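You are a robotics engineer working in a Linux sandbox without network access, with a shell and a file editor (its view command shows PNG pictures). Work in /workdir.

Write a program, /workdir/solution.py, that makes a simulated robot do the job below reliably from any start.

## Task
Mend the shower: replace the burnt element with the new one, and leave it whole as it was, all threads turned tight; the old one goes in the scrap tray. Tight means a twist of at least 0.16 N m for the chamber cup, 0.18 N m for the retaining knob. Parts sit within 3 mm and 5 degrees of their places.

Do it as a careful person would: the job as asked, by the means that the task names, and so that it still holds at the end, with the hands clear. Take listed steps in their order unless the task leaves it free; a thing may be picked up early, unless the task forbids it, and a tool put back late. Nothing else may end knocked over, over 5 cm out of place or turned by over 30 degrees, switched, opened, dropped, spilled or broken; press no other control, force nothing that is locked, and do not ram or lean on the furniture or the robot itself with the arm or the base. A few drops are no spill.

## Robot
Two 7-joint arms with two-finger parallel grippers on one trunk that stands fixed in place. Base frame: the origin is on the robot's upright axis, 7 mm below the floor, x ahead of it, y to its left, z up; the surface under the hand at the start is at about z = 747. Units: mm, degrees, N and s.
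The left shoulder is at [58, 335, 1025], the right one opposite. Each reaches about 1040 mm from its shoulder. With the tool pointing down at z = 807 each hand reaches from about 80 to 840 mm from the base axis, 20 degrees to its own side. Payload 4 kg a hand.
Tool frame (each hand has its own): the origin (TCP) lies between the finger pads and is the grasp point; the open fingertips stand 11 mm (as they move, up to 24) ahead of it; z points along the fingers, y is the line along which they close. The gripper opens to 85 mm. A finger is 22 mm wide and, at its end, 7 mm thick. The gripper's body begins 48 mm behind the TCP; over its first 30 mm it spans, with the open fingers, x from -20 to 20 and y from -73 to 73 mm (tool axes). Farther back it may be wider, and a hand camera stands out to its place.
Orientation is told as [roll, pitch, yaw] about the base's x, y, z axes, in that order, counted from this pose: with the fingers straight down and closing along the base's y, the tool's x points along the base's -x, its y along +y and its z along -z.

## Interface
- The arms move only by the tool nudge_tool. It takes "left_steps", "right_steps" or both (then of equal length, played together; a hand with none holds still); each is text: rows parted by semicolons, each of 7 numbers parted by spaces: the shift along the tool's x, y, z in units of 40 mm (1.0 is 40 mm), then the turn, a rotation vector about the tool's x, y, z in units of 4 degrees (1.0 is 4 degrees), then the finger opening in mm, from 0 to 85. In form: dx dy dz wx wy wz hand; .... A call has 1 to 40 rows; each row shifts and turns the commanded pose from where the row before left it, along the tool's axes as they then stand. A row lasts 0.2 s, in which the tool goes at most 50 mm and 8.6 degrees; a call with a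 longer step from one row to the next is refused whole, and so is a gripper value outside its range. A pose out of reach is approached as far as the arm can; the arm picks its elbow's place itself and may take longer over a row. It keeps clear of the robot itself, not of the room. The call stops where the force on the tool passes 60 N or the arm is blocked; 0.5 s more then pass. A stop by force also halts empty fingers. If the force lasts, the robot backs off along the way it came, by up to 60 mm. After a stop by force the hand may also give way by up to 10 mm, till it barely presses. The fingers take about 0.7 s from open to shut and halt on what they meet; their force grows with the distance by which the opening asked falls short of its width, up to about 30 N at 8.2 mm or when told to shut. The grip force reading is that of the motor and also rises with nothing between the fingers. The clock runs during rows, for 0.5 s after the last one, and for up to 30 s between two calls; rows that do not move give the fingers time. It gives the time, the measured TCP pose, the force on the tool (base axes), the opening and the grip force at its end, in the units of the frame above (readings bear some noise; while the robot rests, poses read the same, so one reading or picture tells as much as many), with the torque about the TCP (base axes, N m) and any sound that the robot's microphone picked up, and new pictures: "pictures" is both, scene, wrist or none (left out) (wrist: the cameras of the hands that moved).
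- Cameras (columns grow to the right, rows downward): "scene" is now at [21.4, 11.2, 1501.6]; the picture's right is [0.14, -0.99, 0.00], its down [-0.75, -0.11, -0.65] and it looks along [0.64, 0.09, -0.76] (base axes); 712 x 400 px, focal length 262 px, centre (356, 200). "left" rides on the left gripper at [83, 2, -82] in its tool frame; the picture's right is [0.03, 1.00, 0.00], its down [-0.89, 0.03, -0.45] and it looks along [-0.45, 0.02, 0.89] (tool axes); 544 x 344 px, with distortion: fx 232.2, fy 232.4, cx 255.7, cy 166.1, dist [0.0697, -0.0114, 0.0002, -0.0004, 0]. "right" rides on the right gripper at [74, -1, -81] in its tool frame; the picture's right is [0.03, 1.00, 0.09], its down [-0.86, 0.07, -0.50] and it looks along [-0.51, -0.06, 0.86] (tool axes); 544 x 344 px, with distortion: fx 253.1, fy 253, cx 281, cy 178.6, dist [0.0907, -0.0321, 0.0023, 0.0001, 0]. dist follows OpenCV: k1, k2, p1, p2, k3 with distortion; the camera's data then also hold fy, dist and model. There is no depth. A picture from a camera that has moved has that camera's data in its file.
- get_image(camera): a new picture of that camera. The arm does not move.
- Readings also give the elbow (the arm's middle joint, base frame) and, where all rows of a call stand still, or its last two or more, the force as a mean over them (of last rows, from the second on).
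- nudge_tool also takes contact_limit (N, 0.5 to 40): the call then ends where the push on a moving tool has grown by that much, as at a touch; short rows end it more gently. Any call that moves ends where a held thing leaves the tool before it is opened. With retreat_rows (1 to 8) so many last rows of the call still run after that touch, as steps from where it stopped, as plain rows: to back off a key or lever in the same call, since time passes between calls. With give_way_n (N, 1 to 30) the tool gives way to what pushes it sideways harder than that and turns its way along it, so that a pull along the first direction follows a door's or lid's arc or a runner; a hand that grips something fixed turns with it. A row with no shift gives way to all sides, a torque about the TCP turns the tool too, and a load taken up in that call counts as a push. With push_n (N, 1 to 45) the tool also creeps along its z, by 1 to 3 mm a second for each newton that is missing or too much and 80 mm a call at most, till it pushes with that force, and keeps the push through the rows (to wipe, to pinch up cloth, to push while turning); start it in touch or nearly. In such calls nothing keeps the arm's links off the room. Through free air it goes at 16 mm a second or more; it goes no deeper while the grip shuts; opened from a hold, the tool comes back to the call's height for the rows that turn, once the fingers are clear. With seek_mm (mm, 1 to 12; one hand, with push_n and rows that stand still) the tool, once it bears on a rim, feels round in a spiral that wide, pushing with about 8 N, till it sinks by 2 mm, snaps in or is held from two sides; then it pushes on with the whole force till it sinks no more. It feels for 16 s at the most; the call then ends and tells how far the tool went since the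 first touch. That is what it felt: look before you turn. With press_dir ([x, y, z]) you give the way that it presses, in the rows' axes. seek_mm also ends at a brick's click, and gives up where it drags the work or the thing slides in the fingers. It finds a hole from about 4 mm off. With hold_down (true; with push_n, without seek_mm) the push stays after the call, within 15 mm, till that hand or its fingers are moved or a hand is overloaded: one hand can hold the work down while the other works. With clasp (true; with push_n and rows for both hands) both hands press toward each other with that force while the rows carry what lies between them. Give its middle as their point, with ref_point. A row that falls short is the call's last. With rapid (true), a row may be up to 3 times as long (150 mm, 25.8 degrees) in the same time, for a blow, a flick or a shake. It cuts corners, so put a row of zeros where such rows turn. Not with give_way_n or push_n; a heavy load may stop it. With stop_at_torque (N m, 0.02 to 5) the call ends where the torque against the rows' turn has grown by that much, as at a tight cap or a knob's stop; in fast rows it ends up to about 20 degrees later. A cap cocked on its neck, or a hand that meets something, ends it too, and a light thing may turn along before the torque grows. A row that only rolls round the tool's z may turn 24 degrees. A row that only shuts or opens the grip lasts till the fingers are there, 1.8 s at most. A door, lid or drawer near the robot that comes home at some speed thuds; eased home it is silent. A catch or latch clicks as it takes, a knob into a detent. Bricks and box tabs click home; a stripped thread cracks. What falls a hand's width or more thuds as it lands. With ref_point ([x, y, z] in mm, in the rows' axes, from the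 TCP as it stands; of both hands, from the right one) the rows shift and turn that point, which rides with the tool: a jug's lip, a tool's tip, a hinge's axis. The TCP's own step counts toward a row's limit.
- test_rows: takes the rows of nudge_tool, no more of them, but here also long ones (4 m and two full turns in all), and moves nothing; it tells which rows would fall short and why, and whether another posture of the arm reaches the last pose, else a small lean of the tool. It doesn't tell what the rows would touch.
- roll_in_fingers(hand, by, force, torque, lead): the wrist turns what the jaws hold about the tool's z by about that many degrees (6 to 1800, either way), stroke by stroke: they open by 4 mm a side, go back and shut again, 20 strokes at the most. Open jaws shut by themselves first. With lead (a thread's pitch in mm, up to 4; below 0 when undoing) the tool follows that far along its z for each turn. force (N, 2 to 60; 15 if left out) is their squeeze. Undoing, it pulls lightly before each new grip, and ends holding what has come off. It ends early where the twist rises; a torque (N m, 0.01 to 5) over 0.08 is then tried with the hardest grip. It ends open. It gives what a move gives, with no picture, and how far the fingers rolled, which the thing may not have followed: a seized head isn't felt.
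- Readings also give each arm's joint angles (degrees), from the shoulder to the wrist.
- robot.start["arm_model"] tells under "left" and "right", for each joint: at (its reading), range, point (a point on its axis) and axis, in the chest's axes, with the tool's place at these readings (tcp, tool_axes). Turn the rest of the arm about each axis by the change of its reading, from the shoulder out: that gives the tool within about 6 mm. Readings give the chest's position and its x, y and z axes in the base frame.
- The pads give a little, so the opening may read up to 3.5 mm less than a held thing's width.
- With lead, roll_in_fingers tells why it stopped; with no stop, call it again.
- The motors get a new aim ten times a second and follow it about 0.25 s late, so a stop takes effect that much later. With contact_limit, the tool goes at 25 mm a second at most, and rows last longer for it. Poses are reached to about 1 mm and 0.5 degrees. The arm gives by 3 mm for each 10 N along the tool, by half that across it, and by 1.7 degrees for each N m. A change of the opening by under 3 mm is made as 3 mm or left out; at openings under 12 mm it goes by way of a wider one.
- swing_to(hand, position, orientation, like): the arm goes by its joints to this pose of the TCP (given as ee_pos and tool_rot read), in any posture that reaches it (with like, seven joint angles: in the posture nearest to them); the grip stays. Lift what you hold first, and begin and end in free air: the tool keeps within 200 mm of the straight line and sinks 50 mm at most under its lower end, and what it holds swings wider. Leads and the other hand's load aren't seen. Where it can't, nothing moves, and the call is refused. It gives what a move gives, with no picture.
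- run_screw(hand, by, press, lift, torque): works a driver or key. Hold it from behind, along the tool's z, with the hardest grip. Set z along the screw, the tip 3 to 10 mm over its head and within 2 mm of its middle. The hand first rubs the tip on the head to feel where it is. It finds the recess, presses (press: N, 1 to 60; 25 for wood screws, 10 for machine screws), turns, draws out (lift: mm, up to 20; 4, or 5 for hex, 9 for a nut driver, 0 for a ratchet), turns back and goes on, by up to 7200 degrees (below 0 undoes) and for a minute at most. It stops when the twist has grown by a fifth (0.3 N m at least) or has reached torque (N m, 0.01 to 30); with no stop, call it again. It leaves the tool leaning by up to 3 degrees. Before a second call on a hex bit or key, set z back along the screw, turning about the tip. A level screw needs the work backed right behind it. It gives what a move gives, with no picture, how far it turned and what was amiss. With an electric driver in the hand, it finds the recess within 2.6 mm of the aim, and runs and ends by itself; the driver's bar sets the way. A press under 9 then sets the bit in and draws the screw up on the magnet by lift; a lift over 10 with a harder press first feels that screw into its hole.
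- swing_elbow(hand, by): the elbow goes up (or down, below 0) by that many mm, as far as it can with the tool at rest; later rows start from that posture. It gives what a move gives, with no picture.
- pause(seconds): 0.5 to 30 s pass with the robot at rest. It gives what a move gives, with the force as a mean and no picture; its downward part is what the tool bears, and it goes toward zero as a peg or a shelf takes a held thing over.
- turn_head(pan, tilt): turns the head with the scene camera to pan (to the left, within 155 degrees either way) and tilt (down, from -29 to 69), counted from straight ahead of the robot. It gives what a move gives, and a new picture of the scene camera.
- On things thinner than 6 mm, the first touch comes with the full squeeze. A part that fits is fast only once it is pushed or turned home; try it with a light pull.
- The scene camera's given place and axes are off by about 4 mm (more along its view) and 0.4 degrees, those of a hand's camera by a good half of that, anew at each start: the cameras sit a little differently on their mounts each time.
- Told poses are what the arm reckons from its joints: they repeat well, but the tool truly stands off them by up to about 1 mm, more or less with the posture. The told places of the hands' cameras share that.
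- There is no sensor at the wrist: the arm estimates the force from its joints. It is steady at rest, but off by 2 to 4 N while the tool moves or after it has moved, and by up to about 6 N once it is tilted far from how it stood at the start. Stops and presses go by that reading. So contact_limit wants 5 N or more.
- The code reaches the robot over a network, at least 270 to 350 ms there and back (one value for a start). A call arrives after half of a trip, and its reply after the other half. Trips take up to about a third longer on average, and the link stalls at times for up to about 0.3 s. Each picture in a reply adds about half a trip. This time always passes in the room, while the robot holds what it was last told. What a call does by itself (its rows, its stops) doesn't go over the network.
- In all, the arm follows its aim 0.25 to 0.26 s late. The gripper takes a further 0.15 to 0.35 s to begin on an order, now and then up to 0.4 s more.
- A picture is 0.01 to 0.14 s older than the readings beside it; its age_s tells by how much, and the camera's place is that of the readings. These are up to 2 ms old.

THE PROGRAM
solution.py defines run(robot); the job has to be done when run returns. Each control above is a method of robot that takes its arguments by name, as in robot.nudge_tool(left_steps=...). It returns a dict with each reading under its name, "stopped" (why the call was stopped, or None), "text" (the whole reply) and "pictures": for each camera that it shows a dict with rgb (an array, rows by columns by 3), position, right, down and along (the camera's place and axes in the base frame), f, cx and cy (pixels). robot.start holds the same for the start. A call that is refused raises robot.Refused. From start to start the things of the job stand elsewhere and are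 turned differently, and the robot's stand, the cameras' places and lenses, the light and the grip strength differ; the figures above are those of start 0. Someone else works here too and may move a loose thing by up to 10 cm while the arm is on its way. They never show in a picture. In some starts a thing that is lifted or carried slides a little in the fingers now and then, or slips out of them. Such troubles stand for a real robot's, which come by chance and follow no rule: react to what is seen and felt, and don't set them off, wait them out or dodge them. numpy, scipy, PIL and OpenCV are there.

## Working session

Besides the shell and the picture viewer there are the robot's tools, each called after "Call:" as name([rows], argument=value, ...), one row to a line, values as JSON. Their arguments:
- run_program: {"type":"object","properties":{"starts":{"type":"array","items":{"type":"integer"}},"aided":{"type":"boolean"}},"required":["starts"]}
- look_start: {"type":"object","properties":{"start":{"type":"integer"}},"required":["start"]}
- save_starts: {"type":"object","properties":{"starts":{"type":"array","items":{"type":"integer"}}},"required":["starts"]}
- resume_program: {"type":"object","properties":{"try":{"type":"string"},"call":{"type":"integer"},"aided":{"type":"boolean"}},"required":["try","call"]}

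Start 0 reads:
time_s: 0.0
left_ee_pos: [421.0, 185.7, 1106.4]
left_tool_rot: [-0.1, 0.0, 0.1]
left_ft_force: [-0.1, 0.2, -0.2]
left_ft_torque: [-0.04, -0.02, 0.02]
left_gripper_width: 85.1
left_finger_force: 0.0
left_joint angles: [-17.2, 16.5, -52.7, 82.7, 13.0, 87.1, 144.9]
left_elbow: [167.1, 372.1, 1430.0]
right_ee_pos: [440.8, -130.6, 1119.0]
right_tool_rot: [0.0, 0.0, 0.1]
right_ft_force: [0.0, 0.1, -0.1]
right_ft_torque: [-0.01, -0.01, 0.0]
right_gripper_width: 85.1
right_finger_force: 0.0
right_joint angles: [7.0, 18.4, -30.2, 73.5, 9.1, 90.5, 144.2]
right_elbow: [190.1, -319.9, 1424.9]
chest position: [0.1, -0.1, 1024.7]
chest axes: [[1.0, 0.0004, 0.0], [-0.0004, 1.0, 0.0], [0.0, 0.0, 1.0]]
head pan, tilt: [8.2, 49.6]
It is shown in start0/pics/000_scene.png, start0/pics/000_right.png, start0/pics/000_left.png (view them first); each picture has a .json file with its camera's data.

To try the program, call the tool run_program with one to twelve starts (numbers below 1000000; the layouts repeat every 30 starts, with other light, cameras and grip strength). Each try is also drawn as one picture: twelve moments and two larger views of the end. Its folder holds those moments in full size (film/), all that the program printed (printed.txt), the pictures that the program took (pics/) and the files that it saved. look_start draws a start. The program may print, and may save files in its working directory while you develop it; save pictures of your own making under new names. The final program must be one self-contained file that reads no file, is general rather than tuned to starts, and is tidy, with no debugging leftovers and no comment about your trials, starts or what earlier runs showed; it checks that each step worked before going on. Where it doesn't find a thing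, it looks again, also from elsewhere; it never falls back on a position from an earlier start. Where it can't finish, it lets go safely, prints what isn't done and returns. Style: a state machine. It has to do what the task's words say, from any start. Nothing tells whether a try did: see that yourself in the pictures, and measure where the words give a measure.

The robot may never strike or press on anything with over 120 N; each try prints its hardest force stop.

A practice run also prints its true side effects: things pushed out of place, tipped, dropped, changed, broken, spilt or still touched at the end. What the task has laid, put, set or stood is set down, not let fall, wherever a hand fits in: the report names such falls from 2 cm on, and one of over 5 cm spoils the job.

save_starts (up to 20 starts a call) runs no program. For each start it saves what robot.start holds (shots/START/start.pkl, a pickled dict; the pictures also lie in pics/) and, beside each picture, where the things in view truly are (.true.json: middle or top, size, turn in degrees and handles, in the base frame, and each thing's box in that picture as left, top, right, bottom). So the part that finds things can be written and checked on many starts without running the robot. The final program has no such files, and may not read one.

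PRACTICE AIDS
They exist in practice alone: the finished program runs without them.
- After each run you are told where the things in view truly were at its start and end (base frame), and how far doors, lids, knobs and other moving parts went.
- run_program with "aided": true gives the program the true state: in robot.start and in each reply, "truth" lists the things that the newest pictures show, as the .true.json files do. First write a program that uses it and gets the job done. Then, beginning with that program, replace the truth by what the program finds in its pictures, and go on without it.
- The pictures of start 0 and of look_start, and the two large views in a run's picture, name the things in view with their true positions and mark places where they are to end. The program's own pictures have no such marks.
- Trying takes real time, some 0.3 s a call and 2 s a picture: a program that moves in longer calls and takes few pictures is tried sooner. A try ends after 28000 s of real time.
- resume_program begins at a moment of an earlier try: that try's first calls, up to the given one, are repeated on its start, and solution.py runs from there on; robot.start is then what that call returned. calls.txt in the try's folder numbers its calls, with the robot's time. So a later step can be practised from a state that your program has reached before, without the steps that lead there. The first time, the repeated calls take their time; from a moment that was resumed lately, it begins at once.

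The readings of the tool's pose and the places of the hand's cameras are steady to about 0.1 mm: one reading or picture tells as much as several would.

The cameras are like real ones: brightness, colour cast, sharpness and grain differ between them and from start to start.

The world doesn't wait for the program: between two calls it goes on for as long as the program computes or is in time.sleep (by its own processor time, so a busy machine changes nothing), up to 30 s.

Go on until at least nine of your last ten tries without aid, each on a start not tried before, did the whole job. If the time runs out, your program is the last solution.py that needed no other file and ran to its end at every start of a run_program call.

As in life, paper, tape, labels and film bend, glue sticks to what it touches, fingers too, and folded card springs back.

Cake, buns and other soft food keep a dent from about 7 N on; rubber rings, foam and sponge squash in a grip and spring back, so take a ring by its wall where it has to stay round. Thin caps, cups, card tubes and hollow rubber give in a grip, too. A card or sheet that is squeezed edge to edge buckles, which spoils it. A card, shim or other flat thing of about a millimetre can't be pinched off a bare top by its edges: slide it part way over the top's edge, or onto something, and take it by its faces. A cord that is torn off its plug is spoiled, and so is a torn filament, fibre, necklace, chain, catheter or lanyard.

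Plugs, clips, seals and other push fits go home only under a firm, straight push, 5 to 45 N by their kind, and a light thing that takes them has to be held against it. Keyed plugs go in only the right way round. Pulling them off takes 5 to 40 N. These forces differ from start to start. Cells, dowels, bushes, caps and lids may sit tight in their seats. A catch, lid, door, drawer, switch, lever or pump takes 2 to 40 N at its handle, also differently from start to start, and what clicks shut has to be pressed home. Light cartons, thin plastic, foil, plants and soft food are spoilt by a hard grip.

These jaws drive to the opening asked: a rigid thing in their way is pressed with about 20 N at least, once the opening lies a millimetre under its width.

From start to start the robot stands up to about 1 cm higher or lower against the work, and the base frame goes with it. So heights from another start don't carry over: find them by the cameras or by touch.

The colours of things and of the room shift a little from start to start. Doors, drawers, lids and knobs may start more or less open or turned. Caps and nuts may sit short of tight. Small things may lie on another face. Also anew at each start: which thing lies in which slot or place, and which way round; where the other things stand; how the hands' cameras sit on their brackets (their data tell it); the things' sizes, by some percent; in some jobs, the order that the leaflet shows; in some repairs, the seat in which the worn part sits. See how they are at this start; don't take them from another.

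```bash
cd /workdir && ls -laR . | head -50 && cat start0/pics/*.json
```

```text
.:
total 16
drwxr-xr-x  4 agent agent 4096 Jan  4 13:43 .
drwxr-xr-x 22 root  root  4096 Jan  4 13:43 ..
drwxr-xr-x  2 agent agent 4096 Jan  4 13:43 pics
drwxr-xr-x  3 agent agent 4096 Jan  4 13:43 start0

./pics:
total 8
drwxr-xr-x 2 agent agent 4096 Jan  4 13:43 .
drwxr-xr-x 4 agent agent 4096 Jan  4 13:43 ..

./start0:
total 12
drwxr-xr-x 3 agent agent 4096 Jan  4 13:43 .
drwxr-xr-x 4 agent agent 4096 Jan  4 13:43 ..
drwxr-xr-x 2 agent agent 4096 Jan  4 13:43 pics

./start0/pics:
total 1000
drwxr-xr-x 2 agent agent   4096 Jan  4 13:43 .
drwxr-xr-x 3 agent agent   4096 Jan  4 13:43 ..
-rw-r--r-- 1 agent agent    275 Jan  1  1970 000_left.json
-rw-r--r-- 1 agent agent 249337 Jan  1  1970 000_left.png
-rw-r--r-- 1 agent agent    276 Jan  1  1970 000_right.json
-rw-r--r-- 1 agent agent 299280 Jan  1  1970 000_right.png
-rw-r--r-- 1 agent agent    193 Jan  1  1970 000_scene.json
-rw-r--r-- 1 agent agent 448754 Jan  1  1970 000_scene.png
{"position": [337.3, 186.9, 1189.1], "right": [-0.0347, 0.9994, 0.0001], "down": [0.8942, 0.0311, 0.4466], "along": [0.4464, 0.0155, -0.8948], "f": 232.2, "cx": 255.7, "cy": 166.1, "fy": 232.4, "dist": [0.0697, -0.0114, 0.0002, -0.0004, 0], "model": "radial", "age_s": 0.026}{"position": [366.9, -132.8, 1201.8], "right": [-0.0348, 0.9952, -0.0914], "down": [0.8609, 0.0763, 0.503], "along": [0.5076, -0.0611, -0.8595], "f": 253.1, "cx": 281.0, "cy": 178.6, "fy": 253.0, "dist": [0.0907, -0.0321, 0.0023, 0.0001, 0], "model": "radial", "age_s": 0.026}{"position": [21.4, 11.2, 1501.6], "right": [0.1426, -0.9898, 0.0], "down": [-0.7532, -0.1085, -0.6487], "along": [0.6421, 0.0925, -0.761], "f": 261.6, "cx": 356.0, "cy": 200.0, "age_s": 0.025}
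```

View /workdir/start0/pics/000_scene.png

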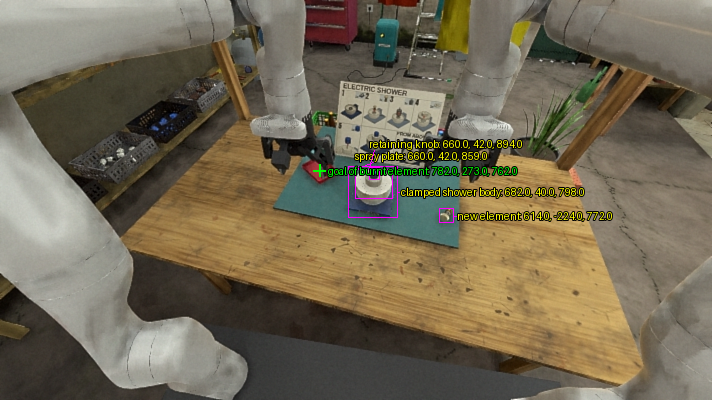

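View /workdir/start0/pics/000_right.png

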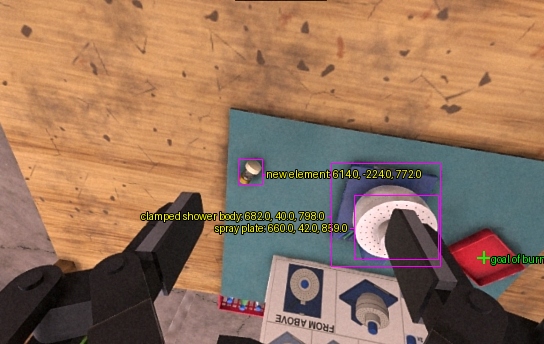

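View /workdir/start0/pics/000_left.png

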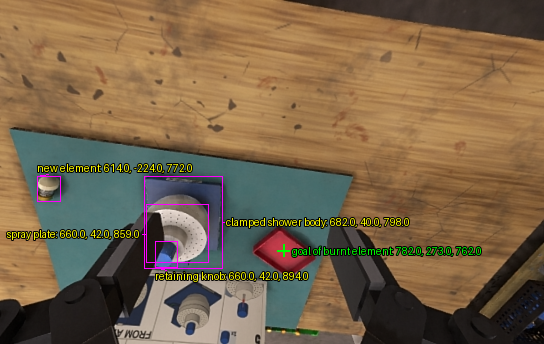

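Call:
save_starts(starts=[0,1,2,3,4,5,6,7,8,9,10,11,12,13,14,15,16,17,18,19])

```text
shots/0: start.pkl, pics/000_scene.true.json, pics/000_right.true.json, pics/000_left.true.json
shots/1: start.pkl, pics/000_scene.true.json, pics/000_right.true.json, pics/000_left.true.json
shots/2: start.pkl, pics/000_scene.true.json, pics/000_right.true.json, pics/000_left.true.json
shots/3: start.pkl, pics/000_scene.true.json, pics/000_right.true.json, pics/000_left.true.json
shots/4: start.pkl, pics/000_scene.true.json, pics/000_right.true.json, pics/000_left.true.json
shots/5: start.pkl, pics/000_scene.true.json, pics/000_right.true.json, pics/000_left.true.json
shots/6: start.pkl, pics/000_scene.true.json, pics/000_right.true.json, pics/000_left.true.json
shots/7: start.pkl, pics/000_scene.true.json, pics/000_right.true.json, pics/000_left.true.json
shots/8: start.pkl, pics/000_scene.true.json, pics/000_right.true.json, pics/000_left.true.json
shots/9: start.pkl, pics/000_scene.true.json, pics/000_right.true.json, pics/000_left.true.json
shots/10: start.pkl, pics/000_scene.true.json, pics/000_right.true.json, pics/000_left.true.json
shots/11: start.pkl, pics/000_scene.true.json, pics/000_right.true.json, pics/000_left.true.json
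shots/12: start.pkl, pics/000_scene.true.json, pics/000_right.true.json, pics/000_left.true.json
shots/13: start.pkl, pics/000_scene.true.json, pics/000_right.true.json, pics/000_left.true.json
shots/14: start.pkl, pics/000_scene.true.json, pics/000_right.true.json, pics/000_left.true.json
shots/15: start.pkl, pics/000_scene.true.json, pics/000_right.true.json, pics/000_left.true.json
shots/16: start.pkl, pics/000_scene.true.json, pics/000_right.true.json, pics/000_left.true.json
shots/17: start.pkl, pics/000_scene.true.json, pics/000_right.true.json, pics/000_left.true.json
shots/18: start.pkl, pics/000_scene.true.json, pics/000_right.true.json, pics/000_left.true.json
shots/19: start.pkl, pics/000_scene.true.json, pics/000_right.true.json, pics/000_left.true.json
```

```bash
cd /workdir && nproc && free -g && python3 -c "import cv2, numpy, scipy; print(cv2.__version__, numpy.__version__, scipy.__version__)"; python3 --version; pip list 2>/dev/null
```

```text
2
               total        used        free      shared  buff/cache   available
Mem:               3           0           3           0           0           3
Swap:              0           0           0
4.12.0 2.3.5 1.16.1
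Python 3.13.15
```

```bash
cd /workdir && ls shots/0 shots/0/pics && cat shots/0/pics/000_scene.true.json; echo; cat shots/1/pics/000_scene.true.json; echo; python3 -c "
import pickle
d=pickle.load(open('shots/0/start.pkl','rb'))
for k,v in d.items():
    if k=='pictures':
        for c,p in v.items(): print(c,{a:(b if a!='rgb' else b.shape) for a,b in p.items()})
    else: print(k,':',v)
"
```

```text
shots/0:
pics
start.pkl

shots/0/pics:
000_left.json
000_left.png
000_left.true.json
000_right.json
000_right.png
000_right.true.json
000_scene.json
000_scene.png
000_scene.true.json
{"time_s": 0.0, "things": [{"name": "spray plate", "centre": [660.0, 42.0, 859.0], "size": [128.0, 128.0, 41.0], "yaw": -94.0, "tilt": 0, "foot_top_z": [839.0, 880.0], "box": [355, 169, 392, 198]}, {"name": "new element", "centre": [614.0, -224.0, 772.0], "size": [30.0, 30.0, 47.0], "yaw": -106.0, "tilt": 86, "foot_top_z": [752.0, 792.0], "box": [439, 208, 453, 222]}, {"name": "retaining knob", "centre": [660.0, 42.0, 894.0], "size": [33.0, 33.0, 29.0], "yaw": -94.0, "tilt": 0, "foot_top_z": [880.0, 909.0], "box": [369, 167, 379, 179]}, {"name": "scrap tray", "top": [782.0, 273.0, 762.0], "size": [120.0, 87.0], "yaw": 49.0}, {"name": "clamped shower body", "centre": [682.0, 40.0, 798.0], "size": [154.0, 187.0, 80.0], "yaw": -94.0, "tilt": 0, "foot_top_z": [758.0, 838.0], "box": [348, 166, 397, 217]}]}
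{"time_s": 0.0, "things": [{"name": "spray plate", "centre": [681.0, -55.0, 852.0], "size": [134.0, 134.0, 43.0], "yaw": -110.0, "tilt": 0, "foot_top_z": [831.0, 874.0], "box": [303, 236, 342, 267]}, {"name": "new element", "centre": [642.0, -158.0, 760.0], "size": [31.0, 31.0, 50.0], "yaw": -162.0, "tilt": 86, "foot_top_z": [739.0, 781.0], "box": [347, 261, 361, 275]}, {"name": "retaining knob", "centre": [681.0, -55.0, 889.0], "size": [35.0, 35.0, 30.0], "yaw": -110.0, "tilt": 0, "foot_top_z": [874.0, 904.0], "box": [316, 234, 327, 247]}, {"name": "scrap tray", "top": [803.0, 196.0, 750.0], "size": [121.0, 88.0], "yaw": 70.0}]}
stopped : None
text : time_s: 0.0
left_ee_pos: [421.0, 185.7, 1106.4]
left_tool_rot: [-0.1, 0.0, 0.1]
left_ft_force: [-0.1, 0.2, -0.2]
left_ft_torque: [-0.04, -0.02, 0.02]
left_gripper_width: 85.1
left_finger_force: 0.0
left_joint angles: [-17.2, 16.5, -52.7, 82.7, 13.0, 87.1, 144.9]
left_elbow: [167.1, 372.1, 1430.0]
right_ee_pos: [440.8, -130.6, 1119.0]
right_tool_rot: [0.0, 0.0, 0.1]
right_ft_force: [0.0, 0.1, -0.1]
right_ft_torque: [-0.01, -0.01, 0.0]
right_gripper_width: 85.1
right_finger_force: 0.0
right_joint angles: [7.0, 18.4, -30.2, 73.5, 9.1, 90.5, 144.2]
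right_elbow: [190.1, -319.9, 1424.9]
chest position: [0.1, -0.1, 1024.7]
chest axes: [[1.0, 0.0004, 0.0], [-0.0004, 1.0, 0.0], [0.0, 0.0, 1.0]]
head pan, tilt: [8.2, 49.6]
time_s : 0.0
left_ee_pos : [421.0, 185.7, 1106.4]
left_tool_rot : [-0.1, 0.0, 0.1]
left_ft_force : [-0.1, 0.2, -0.2]
left_ft_torque : [-0.04, -0.02, 0.02]
left_gripper_width : 85.1
left_finger_force : 0.0
left_joint angles : [-17.2, 16.5, -52.7, 82.7, 13.0, 87.1, 144.9]
left_elbow : [167.1, 372.1, 1430.0]
right_ee_pos : [440.8, -130.6, 1119.0]
right_tool_rot : [0.0, 0.0, 0.1]
right_ft_force : [0.0, 0.1, -0.1]
right_ft_torque : [-0.01, -0.01, 0.0]
right_gripper_width : 85.1
right_finger_force : 0.0
right_joint angles : [7.0, 18.4, -30.2, 73.5, 9.1, 90.5, 144.2]
right_elbow : [190.1, -319.9, 1424.9]
chest position : [0.1, -0.1, 1024.7]
chest axes : [[1.0, 0.0004, 0.0], [-0.0004, 1.0, 0.0], [0.0, 0.0, 1.0]]
head pan, tilt : [8.2, 49.6]
scene {'position': array([  21.4,   11.2, 1501.6]), 'right': array([ 0.1426, -0.9898,  0.    ]), 'down': array([-0.7532, -0.1085, -0.6487]), 'along': array([ 0.6421,  0.0925, -0.761 ]), 'f': 261.6, 'cx': 356.0, 'cy': 200.0, 'age_s': 0.025, 'rgb': (400, 712, 3)}
right {'position': array([ 366.9, -132.8, 1201.8]), 'right': array([-0.0348,  0.9952, -0.0914]), 'down': array([0.8609, 0.0763, 0.503 ]), 'along': array([ 0.5076, -0.0611, -0.8595]), 'f': 253.1, 'cx': 281.0, 'cy': 178.6, 'fy': 253.0, 'dist': array([ 0.0907, -0.0321,  0.0023,  0.0001,  0.    ]), 'model': 'radial', 'age_s': 0.026, 'rgb': (344, 544, 3)}
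left {'position': array([ 337.3,  186.9, 1189.1]), 'right': array([-3.470e-02,  9.994e-01,  1.000e-04]), 'down': array([0.8942, 0.0311, 0.4466]), 'along': array([ 0.4464,  0.0155, -0.8948]), 'f': 232.2, 'cx': 255.7, 'cy': 166.1, 'fy': 232.4, 'dist': array([ 0.0697, -0.0114,  0.0002, -0.0004,  0.    ]), 'model': 'radial', 'age_s': 0.026, 'rgb': (344, 544, 3)}
arm_model : {'left': {'at': [-17.24, 16.52, -52.74, 82.69, 13.05, 87.13, 144.92], 'range': [[-175.0, 175.0], [-126.0, 126.0], [-175.0, 175.0], [2.0, 145.0], [-175.0, 175.0], [-117.0, 117.0], [-175.0, 175.0]], 'point': [[60.0, 330.0, -128.4], [58.4, 335.1, 0.0], [113.6, 359.0, 201.7], [167.3, 371.6, 404.8], [334.4, 247.1, 396.1], [420.9, 186.3, 391.0], [420.9, 185.9, 223.5]], 'axis': [[0.0, 0.0, -1.0], [-0.2964, 0.9551, 0.0], [0.2715, 0.0843, 0.9587], [0.5493, 0.8044, -0.2263], [0.8184, -0.5726, -0.0487], [0.5732, 0.8194, -0.0008], [0.0006, -0.0014, -1.0]], 'slides': [False, False, False, False, False, False, False], 'tcp': [421.0, 185.7, 81.5], 'tool_axes': [[-1.0, -0.0019, -0.0006], [-0.0019, 1.0, -0.0014], [0.0006, -0.0014, -1.0]]}, 'right': {'at': [7.01, 18.43, -30.21, 73.46, 9.14, 90.47, 144.2], 'range': [[-175.0, 175.0], [-126.0, 126.0], [-175.0, 175.0], [2.0, 145.0], [-175.0, 175.0], [-117.0, 117.0], [-175.0, 175.0]], 'point': [[60.0, -330.0, -128.4], [60.7, -335.3, 0.0], [127.4, -333.6, 199.6], [189.8, -320.3, 400.2], [355.0, -193.2, 402.9], [440.8, -131.0, 403.8], [440.6, -130.8, 236.3]], 'axis': [[0.0, 0.0, 1.0], [-0.122, 0.9925, 0.0], [-0.3137, -0.0386, -0.9487], [-0.5792, 0.7995, 0.1591], [-0.8106, -0.5856, -0.0082], [-0.5856, 0.8106, 0.0003], [0.0002, -0.0002, 1.0]], 'slides': [False, False, False, False, False, False, False], 'tcp': [440.6, -130.8, 94.3], 'tool_axes': [[-1.0, -0.0008, 0.0002], [-0.0008,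 1.0, 0.0003], [-0.0002, 0.0002, -1.0]]}}
```

Call:
save_starts(starts=[20,21,22,23,24,25,26,27,28,29])

```text
shots/20: start.pkl, pics/000_scene.true.json, pics/000_right.true.json, pics/000_left.true.json
shots/21: start.pkl, pics/000_scene.true.json, pics/000_right.true.json, pics/000_left.true.json
shots/22: start.pkl, pics/000_scene.true.json, pics/000_right.true.json, pics/000_left.true.json
shots/23: start.pkl, pics/000_scene.true.json, pics/000_right.true.json, pics/000_left.true.json
shots/24: start.pkl, pics/000_scene.true.json, pics/000_right.true.json, pics/000_left.true.json
shots/25: start.pkl, pics/000_scene.true.json, pics/000_right.true.json, pics/000_left.true.json
shots/26: start.pkl, pics/000_scene.true.json, pics/000_right.true.json, pics/000_left.true.json
shots/27: start.pkl, pics/000_scene.true.json, pics/000_right.true.json, pics/000_left.true.json
shots/28: start.pkl, pics/000_scene.true.json, pics/000_right.true.json, pics/000_left.true.json
shots/29: start.pkl, pics/000_scene.true.json, pics/000_right.true.json, pics/000_left.true.json
```

```bash
cd /workdir && cat > /tmp/tab.py <<'E'
import json,pickle
for s in range(30):
    T={}
    for c in ['scene','left','right']:
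        for t in json.load(open(f'shots/{s}/pics/000_{c}.true.json'))['things']:
            T[t['name']]=t
    d=pickle.load(open(f'shots/{s}/start.pkl','rb'))
    print(s, d['left_ee_pos'], d['right_ee_pos'], d['head pan, tilt'], d['left_joint angles'][6], d['right_joint angles'][6])
    for n,t in T.items():
        print('   ',n,{k:v for k,v in t.items() if k not in('name','box')})
E
python3 /tmp/tab.py
```

```text
0 [421.0, 185.7, 1106.4] [440.8, -130.6, 1119.0] [8.2, 49.6] 144.9 144.2
    spray plate {'centre': [660.0, 42.0, 859.0], 'size': [128.0, 128.0, 41.0], 'yaw': -94.0, 'tilt': 0, 'foot_top_z': [839.0, 880.0]}
    new element {'centre': [614.0, -224.0, 772.0], 'size': [30.0, 30.0, 47.0], 'yaw': -106.0, 'tilt': 86, 'foot_top_z': [752.0, 792.0]}
    retaining knob {'centre': [660.0, 42.0, 894.0], 'size': [33.0, 33.0, 29.0], 'yaw': -94.0, 'tilt': 0, 'foot_top_z': [880.0, 909.0]}
    scrap tray {'top': [782.0, 273.0, 762.0], 'size': [120.0, 87.0], 'yaw': 49.0}
    clamped shower body {'centre': [682.0, 40.0, 798.0], 'size': [154.0, 187.0, 80.0], 'yaw': -94.0, 'tilt': 0, 'foot_top_z': [758.0, 838.0]}
1 [426.7, 170.6, 1128.4] [396.5, -233.0, 1167.6] [-13.6, 35.8] 151.3 138.3
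    spray plate {'centre': [681.0, -55.0, 852.0], 'size': [134.0, 134.0, 43.0], 'yaw': -110.0, 'tilt': 0, 'foot_top_z': [831.0, 874.0]}
    new element {'centre': [642.0, -158.0, 760.0], 'size': [31.0, 31.0, 50.0], 'yaw': -162.0, 'tilt': 86, 'foot_top_z': [739.0, 781.0]}
    retaining knob {'centre': [681.0, -55.0, 889.0], 'size': [35.0, 35.0, 30.0], 'yaw': -110.0, 'tilt': 0, 'foot_top_z': [874.0, 904.0]}
    scrap tray {'top': [803.0, 196.0, 750.0], 'size': [121.0, 88.0], 'yaw': 70.0}
2 [392.6, 239.8, 1122.8] [417.7, -191.3, 1128.5] [-5.5, 49.3] 136.7 150.4
    spray plate {'centre': [623.0, 41.0, 851.0], 'size': [125.0, 125.0, 40.0], 'yaw': -104.0, 'tilt': 0, 'foot_top_z': [831.0, 871.0]}
    new element {'centre': [595.0, -211.0, 765.0], 'size': [29.0, 29.0, 46.0], 'yaw': -62.0, 'tilt': 86, 'foot_top_z': [745.0, 785.0]}
    retaining knob {'centre': [623.0, 41.0, 885.0], 'size': [32.0, 32.0, 28.0], 'yaw': -104.0, 'tilt': 0, 'foot_top_z': [871.0, 899.0]}
    scrap tray {'top': [737.0, 239.0, 755.0], 'size': [113.0, 91.0], 'yaw': 84.0}
3 [428.1, 166.0, 1146.2] [399.1, -227.9, 1158.6] [4.3, 51.1] 145.5 141.4
    spray plate {'centre': [640.0, -8.0, 857.0], 'size': [131.0, 131.0, 42.0], 'yaw': -96.0, 'tilt': 0, 'foot_top_z': [836.0, 878.0]}
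    new element {'centre': [537.0, -261.0, 763.0], 'size': [31.0, 31.0, 49.0], 'yaw': -122.0, 'tilt': 99, 'foot_top_z': [740.0, 786.0]}
    retaining knob {'centre': [640.0, -8.0, 893.0], 'size': [34.0, 34.0, 30.0], 'yaw': -96.0, 'tilt': 0, 'foot_top_z': [878.0, 908.0]}
    scrap tray {'top': [755.0, 203.0, 757.0], 'size': [121.0, 87.0], 'yaw': 57.0}
4 [444.0, 119.8, 1078.2] [421.3, -182.6, 1122.3] [0.1, 47.9] 141.8 149.4
    spray plate {'centre': [649.0, -61.0, 845.0], 'size': [121.0, 121.0, 39.0], 'yaw': -94.0, 'tilt': 0, 'foot_top_z': [825.0, 864.0]}
    new element {'centre': [593.0, -166.0, 762.0], 'size': [28.0, 28.0, 45.0], 'yaw': -102.0, 'tilt': 86, 'foot_top_z': [746.0, 778.0]}
    retaining knob {'centre': [649.0, -61.0, 878.0], 'size': [31.0, 31.0, 27.0], 'yaw': -94.0, 'tilt': 0, 'foot_top_z': [864.0, 892.0]}
    scrap tray {'top': [775.0, 147.0, 753.0], 'size': [119.0, 86.0], 'yaw': 91.0}
    clamped shower body {'centre': [669.0, -63.0, 787.0], 'size': [147.0, 178.0, 76.0], 'yaw': -94.0, 'tilt': 0, 'foot_top_z': [749.0, 825.0]}
5 [445.3, 115.6, 1070.5] [419.2, -189.6, 1068.3] [-5.0, 47.2] 142.6 143.4
    spray plate {'centre': [665.0, -74.0, 834.0], 'size': [116.0, 116.0, 37.0], 'yaw': -84.0, 'tilt': 0, 'foot_top_z': [815.0, 853.0]}
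    new element {'centre': [629.0, -207.0, 754.0], 'size': [27.0, 27.0, 43.0], 'yaw': 154.0, 'tilt': 86, 'foot_top_z': [736.0, 773.0]}
    retaining knob {'centre': [665.0, -74.0, 866.0], 'size': [30.0, 30.0, 26.0], 'yaw': -84.0, 'tilt': 0, 'foot_top_z': [853.0, 879.0]}
    scrap tray {'top': [767.0, 182.0, 746.0], 'size': [119.0, 89.0], 'yaw': -19.0}
    clamped shower body {'centre': [684.0, -71.0, 779.0], 'size': [140.0, 170.0, 73.0], 'yaw': -84.0, 'tilt': 0, 'foot_top_z': [742.0, 815.0]}
6 [443.6, 120.7, 1096.7] [476.3, -262.7, 1086.1] [-21.0, 44.5] 142.7 143.2
    spray plate {'centre': [694.0, -49.0, 846.0], 'size': [119.0, 119.0, 38.0], 'yaw': -67.0, 'tilt': 0, 'foot_top_z': [827.0, 865.0]}
    new element {'centre': [575.0, -214.0, 753.0], 'size': [28.0, 28.0, 44.0], 'yaw': -170.0, 'tilt': 86, 'foot_top_z': [734.0, 772.0]}
    retaining knob {'centre': [694.0, -49.0, 879.0], 'size': [31.0, 31.0, 27.0], 'yaw': -67.0, 'tilt': 0, 'foot_top_z': [865.0, 892.0]}
    scrap tray {'top': [765.0, 205.0, 756.0], 'size': [122.0, 91.0], 'yaw': 58.0}
    clamped shower body {'centre': [712.0, -41.0, 789.0], 'size': [143.0, 174.0, 75.0], 'yaw': -67.0, 'tilt': 0, 'foot_top_z': [752.0, 827.0]}
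7 [407.8, 211.4, 1135.2] [347.1, -145.2, 1172.3] [-6.2, 49.3] 158.0 147.2
    spray plate {'centre': [666.0, -18.0, 853.0], 'size': [124.0, 124.0, 40.0], 'yaw': -78.0, 'tilt': 0, 'foot_top_z': [833.0, 873.0]}
    new element {'centre': [525.0, -170.0, 757.0], 'size': [29.0, 29.0, 46.0], 'yaw': 162.0, 'tilt': 86, 'foot_top_z': [737.0, 776.0]}
    retaining knob {'centre': [666.0, -18.0, 887.0], 'size': [32.0, 32.0, 28.0], 'yaw': -78.0, 'tilt': 0, 'foot_top_z': [873.0, 901.0]}
    scrap tray {'top': [735.0, 222.0, 759.0], 'size': [120.0, 85.0], 'yaw': 180.0}
8 [400.7, 225.4, 1093.6] [427.7, -168.6, 1103.2] [5.6, 47.7] 126.1 143.1
    spray plate {'centre': [674.0, 50.0, 846.0], 'size': [132.0, 132.0, 43.0], 'yaw': -108.0, 'tilt': 0, 'foot_top_z': [825.0, 868.0]}
    new element {'centre': [597.0, -125.0, 756.0], 'size': [31.0, 31.0, 49.0], 'yaw': -114.0, 'tilt': 86, 'foot_top_z': [735.0, 776.0]}
    retaining knob {'centre': [674.0, 50.0, 883.0], 'size': [34.0, 34.0, 30.0], 'yaw': -108.0, 'tilt': 0, 'foot_top_z': [868.0, 897.0]}
    scrap tray {'top': [785.0, 286.0, 746.0], 'size': [117.0, 87.0], 'yaw': -7.0}
9 [496.7, 221.4, 1060.8] [396.6, -233.1, 1122.4] [17.4, 57.2] 149.3 140.6
    spray plate {'centre': [636.0, -46.0, 839.0], 'size': [122.0, 122.0, 39.0], 'yaw': -76.0, 'tilt': 0, 'foot_top_z': [820.0, 859.0]}
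    new element {'centre': [484.0, -208.0, 744.0], 'size': [29.0, 29.0, 45.0], 'yaw': 166.0, 'tilt': 86, 'foot_top_z': [723.0, 766.0]}
    retaining knob {'centre': [636.0, -46.0, 873.0], 'size': [32.0, 32.0, 28.0], 'yaw': -76.0, 'tilt': 0, 'foot_top_z': [859.0, 887.0]}
    scrap tray {'centre': [706.0, 186.0, 753.0], 'size': [130.0, 95.0, 21.0], 'yaw': 85.0, 'tilt': 0, 'foot_top_z': [743.0, 763.0]}
    clamped shower body {'centre': [656.0, -41.0, 781.0], 'size': [148.0, 179.0, 77.0], 'yaw': -76.0, 'tilt': 0, 'foot_top_z': [743.0, 819.0]}
10 [443.1, 124.0, 1118.0] [407.3, -214.0, 1126.0] [-7.2, 47.2] 143.1 150.1
    spray plate {'centre': [642.0, -81.0, 853.0], 'size': [117.0, 117.0, 38.0], 'yaw': -70.0, 'tilt': 0, 'foot_top_z': [834.0, 872.0]}
    new element {'centre': [598.0, -318.0, 773.0], 'size': [27.0, 27.0, 44.0], 'yaw': -169.0, 'tilt': 86, 'foot_top_z': [758.0, 788.0]}
    retaining knob {'centre': [642.0, -81.0, 885.0], 'size': [30.0, 30.0, 26.0], 'yaw': -70.0, 'tilt': 0, 'foot_top_z': [872.0, 898.0]}
    scrap tray {'top': [764.0, 147.0, 764.0], 'size': [116.0, 89.0], 'yaw': 34.0}
    clamped shower body {'centre': [661.0, -74.0, 797.0], 'size': [142.0, 172.0, 74.0], 'yaw': -70.0, 'tilt': 0, 'foot_top_z': [760.0, 834.0]}
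11 [341.1, 159.3, 1170.4] [413.8, -200.2, 1107.9] [-18.4, 52.9] 147.9 137.1
    spray plate {'centre': [656.0, -22.0, 846.0], 'size': [123.0, 123.0, 40.0], 'yaw': -83.0, 'tilt': 0, 'foot_top_z': [826.0, 866.0]}
    new element {'centre': [664.0, -204.0, 762.0], 'size': [29.0, 29.0, 46.0], 'yaw': -154.0, 'tilt': 86, 'foot_top_z': [746.0, 778.0]}
    retaining knob {'centre': [656.0, -22.0, 879.0], 'size': [32.0, 32.0, 28.0], 'yaw': -83.0, 'tilt': 0, 'foot_top_z': [866.0, 893.0]}
    scrap tray {'top': [788.0, 213.0, 752.0], 'size': [113.0, 88.0], 'yaw': 95.0}
12 [431.9, 157.4, 1099.7] [422.5, -180.0, 1103.0] [-8.2, 54.0] 148.9 143.9
    spray plate {'centre': [624.0, 31.0, 844.0], 'size': [121.0, 121.0, 39.0], 'yaw': -77.0, 'tilt': 0, 'foot_top_z': [824.0, 863.0]}
    new element {'centre': [573.0, -208.0, 761.0], 'size': [28.0, 28.0, 45.0], 'yaw': -82.0, 'tilt': 86, 'foot_top_z': [742.0, 780.0]}
    retaining knob {'centre': [624.0, 31.0, 877.0], 'size': [31.0, 31.0, 27.0], 'yaw': -77.0, 'tilt': 0, 'foot_top_z': [863.0, 891.0]}
    scrap tray {'top': [725.0, 265.0, 752.0], 'size': [114.0, 92.0], 'yaw': -130.0}
    clamped shower body {'centre': [644.0, 35.0, 786.0], 'size': [146.0, 177.0, 76.0], 'yaw': -77.0, 'tilt': 0, 'foot_top_z': [748.0, 824.0]}
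13 [426.8, 170.8, 1138.5] [421.3, -185.2, 1103.0] [-2.5, 45.9] 149.3 141.3
    spray plate {'centre': [680.0, -33.0, 859.0], 'size': [123.0, 123.0, 40.0], 'yaw': -95.0, 'tilt': 0, 'foot_top_z': [840.0, 879.0]}
    new element {'centre': [733.0, -178.0, 775.0], 'size': [29.0, 29.0, 46.0], 'yaw': -122.0, 'tilt': 86, 'foot_top_z': [756.0, 794.0]}
    retaining knob {'centre': [680.0, -33.0, 893.0], 'size': [32.0, 32.0, 28.0], 'yaw': -95.0, 'tilt': 0, 'foot_top_z': [879.0, 907.0]}
    scrap tray {'top': [777.0, 211.0, 765.0], 'size': [118.0, 90.0], 'yaw': -176.0}
    clamped shower body {'centre': [701.0, -35.0, 801.0], 'size': [149.0, 181.0, 78.0], 'yaw': -95.0, 'tilt': 0, 'foot_top_z': [762.0, 839.0]}
14 [413.1, 202.4, 1088.3] [442.7, -121.8, 1074.2] [14.0, 49.2] 152.2 143.2
    spray plate {'centre': [629.0, 70.0, 848.0], 'size': [116.0, 116.0, 37.0], 'yaw': -102.0, 'tilt': 0, 'foot_top_z': [829.0, 867.0]}
    new element {'centre': [598.0, -82.0, 769.0], 'size': [27.0, 27.0, 43.0], 'yaw': -10.0, 'tilt': 86, 'foot_top_z': [754.0, 784.0]}
    retaining knob {'centre': [629.0, 70.0, 880.0], 'size': [30.0, 30.0, 26.0], 'yaw': -102.0, 'tilt': 0, 'foot_top_z': [867.0, 893.0]}
    scrap tray {'top': [737.0, 274.0, 760.0], 'size': [116.0, 91.0], 'yaw': -11.0}
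    clamped shower body {'centre': [649.0, 66.0, 792.0], 'size': [140.0, 170.0, 73.0], 'yaw': -102.0, 'tilt': 0, 'foot_top_z': [756.0, 829.0]}
15 [430.2, 162.2, 1117.6] [358.5, -112.6, 1158.6] [8.2, 54.7] 145.7 143.1
    spray plate {'centre': [602.0, 10.0, 849.0], 'size': [130.0, 130.0, 42.0], 'yaw': -80.0, 'tilt': 0, 'foot_top_z': [828.0, 870.0]}
    new element {'centre': [649.0, -226.0, 760.0], 'size': [30.0, 30.0, 48.0], 'yaw': -87.0, 'tilt': 86, 'foot_top_z': [744.0, 777.0]}
    retaining knob {'centre': [602.0, 10.0, 885.0], 'size': [34.0, 34.0, 29.0], 'yaw': -80.0, 'tilt': 0, 'foot_top_z': [870.0, 899.0]}
    scrap tray {'top': [729.0, 215.0, 750.0], 'size': [121.0, 88.0], 'yaw': 78.0}
    clamped shower body {'centre': [623.0, 14.0, 787.0], 'size': [157.0, 191.0, 82.0], 'yaw': -80.0, 'tilt': 0, 'foot_top_z': [746.0, 828.0]}
16 [483.8, 247.7, 1072.9] [410.5, -206.3, 1088.0] [9.4, 48.3] 158.2 139.4
    spray plate {'centre': [628.0, -26.0, 839.0], 'size': [119.0, 119.0, 38.0], 'yaw': -79.0, 'tilt': 0, 'foot_top_z': [820.0, 859.0]}
    new element {'centre': [700.0, -160.0, 758.0], 'size': [28.0, 28.0, 44.0], 'yaw': -129.0, 'tilt': 86, 'foot_top_z': [739.0, 776.0]}
    retaining knob {'centre': [628.0, -26.0, 872.0], 'size': [31.0, 31.0, 27.0], 'yaw': -79.0, 'tilt': 0, 'foot_top_z': [859.0, 885.0]}
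    scrap tray {'centre': [760.0, 223.0, 756.0], 'size': [127.0, 96.0, 22.0], 'yaw': -62.0, 'tilt': 0, 'foot_top_z': [745.0, 767.0]}
    clamped shower body {'centre': [648.0, -22.0, 783.0], 'size': [144.0, 175.0, 75.0], 'yaw': -79.0, 'tilt': 0, 'foot_top_z': [745.0, 820.0]}
17 [417.6, 192.4, 1126.6] [421.1, -184.5, 1091.0] [0.4, 48.3] 136.4 137.4
    spray plate {'centre': [618.0, 35.0, 851.0], 'size': [121.0, 121.0, 39.0], 'yaw': -104.0, 'tilt': 0, 'foot_top_z': [832.0, 871.0]}
    new element {'centre': [571.0, -217.0, 768.0], 'size': [28.0, 28.0, 45.0], 'yaw': -46.0, 'tilt': 86, 'foot_top_z': [753.0, 784.0]}
    retaining knob {'centre': [618.0, 35.0, 885.0], 'size': [31.0, 31.0, 27.0], 'yaw': -104.0, 'tilt': 0, 'foot_top_z': [871.0, 898.0]}
    scrap tray {'top': [696.0, 266.0, 759.0], 'size': [119.0, 86.0], 'yaw': -40.0}
    clamped shower body {'centre': [638.0, 30.0, 793.0], 'size': [147.0, 178.0, 76.0], 'yaw': -104.0, 'tilt': 0, 'foot_top_z': [755.0, 831.0]}
18 [412.1, 203.7, 1113.6] [420.0, -185.9, 1104.5] [-5.9, 51.2] 139.9 136.7
    spray plate {'centre': [618.0, -36.0, 855.0], 'size': [119.0, 119.0, 39.0], 'yaw': -82.0, 'tilt': 0, 'foot_top_z': [836.0, 875.0]}
    new element {'centre': [470.0, -203.0, 762.0], 'size': [28.0, 28.0, 44.0], 'yaw': 179.0, 'tilt': 86, 'foot_top_z': [743.0, 781.0]}
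    retaining knob {'centre': [618.0, -36.0, 888.0], 'size': [31.0, 31.0, 27.0], 'yaw': -82.0, 'tilt': 0, 'foot_top_z': [875.0, 902.0]}
    scrap tray {'top': [737.0, 215.0, 765.0], 'size': [120.0, 86.0], 'yaw': 103.0}
    clamped shower body {'centre': [638.0, -33.0, 798.0], 'size': [144.0, 175.0, 75.0], 'yaw': -82.0, 'tilt': 0, 'foot_top_z': [761.0, 836.0]}
19 [513.5, 177.8, 1031.9] [425.1, -175.5, 1100.6] [2.2, 47.2] 145.7 136.4
    spray plate {'centre': [646.0, -33.0, 837.0], 'size': [115.0, 115.0, 37.0], 'yaw': -110.0, 'tilt': 0, 'foot_top_z': [818.0, 856.0]}
    new element {'centre': [718.0, -204.0, 758.0], 'size': [27.0, 27.0, 43.0], 'yaw': -143.0, 'tilt': 86, 'foot_top_z': [740.0, 776.0]}
    retaining knob {'centre': [646.0, -33.0, 869.0], 'size': [30.0, 30.0, 26.0], 'yaw': -110.0, 'tilt': 0, 'foot_top_z': [856.0, 882.0]}
    scrap tray {'centre': [790.0, 202.0, 756.0], 'size': [128.0, 93.0, 21.0], 'yaw': -103.0, 'tilt': 0, 'foot_top_z': [745.0, 766.0]}
    clamped shower body {'centre': [664.0, -39.0, 782.0], 'size': [140.0, 169.0, 73.0], 'yaw': -110.0, 'tilt': 0, 'foot_top_z': [745.0, 818.0]}
20 [432.9, 154.1, 1082.6] [410.1, -207.1, 1139.2] [1.9, 46.9] 147.9 153.3
    spray plate {'centre': [674.0, -29.0, 841.0], 'size': [120.0, 120.0, 39.0], 'yaw': -84.0, 'tilt': 0, 'foot_top_z': [822.0, 860.0]}
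    new element {'centre': [678.0, -184.0, 759.0], 'size': [28.0, 28.0, 45.0], 'yaw': -120.0, 'tilt': 86, 'foot_top_z': [743.0, 775.0]}
    retaining knob {'centre': [674.0, -29.0, 874.0], 'size': [31.0, 31.0, 27.0], 'yaw': -84.0, 'tilt': 0, 'foot_top_z': [860.0, 887.0]}
    scrap tray {'top': [759.0, 189.0, 750.0], 'size': [122.0, 91.0], 'yaw': 93.0}
    clamped shower body {'centre': [694.0, -27.0, 783.0], 'size': [145.0, 176.0, 76.0], 'yaw': -84.0, 'tilt': 0, 'foot_top_z': [746.0, 821.0]}
21 [430.2, 162.4, 1105.7] [342.7, -155.3, 1170.0] [0.5, 48.2] 147.5 147.0
    spray plate {'centre': [619.0, -33.0, 851.0], 'size': [127.0, 127.0, 41.0], 'yaw': -109.0, 'tilt': 0, 'foot_top_z': [831.0, 872.0]}
    new element {'centre': [650.0, -279.0, 765.0], 'size': [30.0, 30.0, 47.0], 'yaw': 64.0, 'tilt': 86, 'foot_top_z': [748.0, 781.0]}
    retaining knob {'centre': [619.0, -33.0, 886.0], 'size': [33.0, 33.0, 29.0], 'yaw': -109.0, 'tilt': 0, 'foot_top_z': [872.0, 901.0]}
    scrap tray {'top': [718.0, 165.0, 754.0], 'size': [122.0, 86.0], 'yaw': -132.0}
    clamped shower body {'centre': [640.0, -40.0, 791.0], 'size': [154.0, 187.0, 80.0], 'yaw': -109.0, 'tilt': 0, 'foot_top_z': [751.0, 831.0]}
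22 [403.2, 220.6, 1107.0] [449.2, -98.4, 1092.9] [7.3, 48.0] 138.5 142.6
    spray plate {'centre': [628.0, 106.0, 845.0], 'size': [129.0, 129.0, 42.0], 'yaw': -83.0, 'tilt': 0, 'foot_top_z': [824.0, 865.0]}
    new element {'centre': [682.0, -57.0, 756.0], 'size': [30.0, 30.0, 48.0], 'yaw': -137.0, 'tilt': 86, 'foot_top_z': [736.0, 776.0]}
    retaining knob {'centre': [628.0, 106.0, 880.0], 'size': [33.0, 33.0, 29.0], 'yaw': -83.0, 'tilt': 0, 'foot_top_z': [865.0, 894.0]}
    scrap tray {'top': [724.0, 328.0, 746.0], 'size': [116.0, 86.0], 'yaw': -168.0}
    clamped shower body {'centre': [650.0, 109.0, 783.0], 'size': [156.0, 189.0, 81.0], 'yaw': -83.0, 'tilt': 0, 'foot_top_z': [742.0, 823.0]}
23 [414.0, 200.5, 1158.5] [357.4, -116.2, 1172.8] [1.0, 47.7] 148.1 143.5
    spray plate {'centre': [652.0, 55.0, 857.0], 'size': [128.0, 128.0, 41.0], 'yaw': -85.0, 'tilt': 0, 'foot_top_z': [836.0, 878.0]}
    new element {'centre': [628.0, -213.0, 769.0], 'size': [30.0, 30.0, 48.0], 'yaw': 158.0, 'tilt': 86, 'foot_top_z': [749.0, 789.0]}
    retaining knob {'centre': [652.0, 55.0, 892.0], 'size': [33.0, 33.0, 29.0], 'yaw': -85.0, 'tilt': 0, 'foot_top_z': [878.0, 907.0]}
    scrap tray {'top': [759.0, 272.0, 759.0], 'size': [117.0, 85.0], 'yaw': 178.0}
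24 [419.6, 188.0, 1120.7] [416.2, -195.4, 1135.1] [8.2, 48.9] 152.4 145.3
    spray plate {'centre': [651.0, 45.0, 852.0], 'size': [128.0, 128.0, 41.0], 'yaw': -109.0, 'tilt': 0, 'foot_top_z': [832.0, 873.0]}
    new element {'centre': [632.0, -214.0, 765.0], 'size': [30.0, 30.0, 48.0], 'yaw': 34.0, 'tilt': 86, 'foot_top_z': [748.0, 782.0]}
    retaining knob {'centre': [651.0, 45.0, 887.0], 'size': [33.0, 33.0, 29.0], 'yaw': -109.0, 'tilt': 0, 'foot_top_z': [873.0, 902.0]}
    scrap tray {'top': [777.0, 255.0, 755.0], 'size': [115.0, 86.0], 'yaw': -93.0}
    clamped shower body {'centre': [672.0, 38.0, 791.0], 'size': [155.0, 188.0, 81.0], 'yaw': -109.0, 'tilt': 0, 'foot_top_z': [751.0, 831.0]}
25 [361.3, 104.9, 1143.4] [402.5, -222.3, 1163.7] [-2.2, 46.9] 140.9 156.3
    spray plate {'centre': [642.0, -38.0, 844.0], 'size': [120.0, 120.0, 39.0], 'yaw': -84.0, 'tilt': 0, 'foot_top_z': [824.0, 863.0]}
    new element {'centre': [653.0, -187.0, 761.0], 'size': [28.0, 28.0, 45.0], 'yaw': -96.0, 'tilt': 86, 'foot_top_z': [742.0, 780.0]}
    retaining knob {'centre': [642.0, -38.0, 877.0], 'size': [31.0, 31.0, 27.0], 'yaw': -84.0, 'tilt': 0, 'foot_top_z': [863.0, 890.0]}
    scrap tray {'top': [792.0, 215.0, 752.0], 'size': [116.0, 85.0], 'yaw': -3.0}
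26 [399.2, 229.3, 1162.9] [420.4, -186.5, 1140.2] [0.2, 50.1] 161.3 151.5
    spray plate {'centre': [581.0, 13.0, 848.0], 'size': [130.0, 130.0, 42.0], 'yaw': -101.0, 'tilt': 0, 'foot_top_z': [827.0, 869.0]}
    new element {'centre': [589.0, -103.0, 759.0], 'size': [30.0, 30.0, 48.0], 'yaw': -101.0, 'tilt': 86, 'foot_top_z': [742.0, 776.0]}
    retaining knob {'centre': [581.0, 13.0, 883.0], 'size': [34.0, 34.0, 29.0], 'yaw': -101.0, 'tilt': 0, 'foot_top_z': [869.0, 898.0]}
    scrap tray {'top': [711.0, 226.0, 749.0], 'size': [116.0, 91.0], 'yaw': -107.0}
27 [421.9, 183.0, 1147.0] [468.4, -274.7, 1084.8] [0.0, 47.3] 153.5 143.0
    spray plate {'centre': [624.0, -46.0, 859.0], 'size': [130.0, 130.0, 42.0], 'yaw': -89.0, 'tilt': 0, 'foot_top_z': [838.0, 880.0]}
    new element {'centre': [689.0, -198.0, 769.0], 'size': [30.0, 30.0, 48.0], 'yaw': -42.0, 'tilt': 86, 'foot_top_z': [749.0, 790.0]}
    retaining knob {'centre': [624.0, -46.0, 894.0], 'size': [34.0, 34.0, 29.0], 'yaw': -89.0, 'tilt': 0, 'foot_top_z': [880.0, 909.0]}
    scrap tray {'top': [748.0, 162.0, 759.0], 'size': [113.0, 90.0], 'yaw': 87.0}
    clamped shower body {'centre': [646.0, -45.0, 796.0], 'size': [158.0, 191.0, 82.0], 'yaw': -89.0, 'tilt': 0, 'foot_top_z': [755.0, 837.0]}
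28 [539.7, 64.1, 1103.6] [361.3, -284.4, 1167.3] [-6.5, 48.1] 146.0 157.2
    spray plate {'centre': [596.0, -140.0, 845.0], 'size': [128.0, 128.0, 41.0], 'yaw': -82.0, 'tilt': 0, 'foot_top_z': [824.0, 865.0]}
    new element {'centre': [650.0, -237.0, 757.0], 'size': [30.0, 30.0, 47.0], 'yaw': -169.0, 'tilt': 86, 'foot_top_z': [737.0, 777.0]}
    retaining knob {'centre': [596.0, -140.0, 880.0], 'size': [33.0, 33.0, 29.0], 'yaw': -82.0, 'tilt': 0, 'foot_top_z': [865.0, 894.0]}
    scrap tray {'centre': [733.0, 95.0, 754.0], 'size': [123.0, 96.0, 22.0], 'yaw': 120.0, 'tilt': 0, 'foot_top_z': [743.0, 765.0]}
    clamped shower body {'centre': [617.0, -137.0, 784.0], 'size': [155.0, 188.0, 80.0], 'yaw': -82.0, 'tilt': 0, 'foot_top_z': [743.0, 824.0]}
29 [357.8, 116.2, 1167.3] [392.4, -239.4, 1123.8] [-11.5, 50.0] 143.3 138.2
    spray plate {'centre': [598.0, -96.0, 842.0], 'size': [122.0, 122.0, 39.0], 'yaw': -98.0, 'tilt': 0, 'foot_top_z': [823.0, 862.0]}
    new element {'centre': [526.0, -284.0, 759.0], 'size': [28.0, 28.0, 45.0], 'yaw': 128.0, 'tilt': 86, 'foot_top_z': [740.0, 778.0]}
    retaining knob {'centre': [598.0, -96.0, 876.0], 'size': [31.0, 31.0, 27.0], 'yaw': -98.0, 'tilt': 0, 'foot_top_z': [862.0, 889.0]}
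    scrap tray {'top': [731.0, 89.0, 750.0], 'size': [115.0, 90.0], 'yaw': 112.0}
    clamped shower body {'centre': [618.0, -99.0, 784.0], 'size': [147.0, 179.0, 77.0], 'yaw': -98.0, 'tilt': 0, 'foot_top_z': [746.0, 822.0]}
```

```bash
cd /workdir && python3 -c "
from PIL import Image
ims=[Image.open(f'shots/{s}/pics/000_scene.png') for s in range(12)]
W=Image.new('RGB',(712*3,400*4))
for i,im in enumerate(ims): W.paste(im,((i%3)*712,(i//3)*400))
W.save('pics/m.png')
im=Image.open('shots/0/pics/000_scene.png').crop((270,70,480,250)).resize((1260,1080),Image.LANCZOS); im.save('pics/a.png')
"
```

```text
(no output)
```

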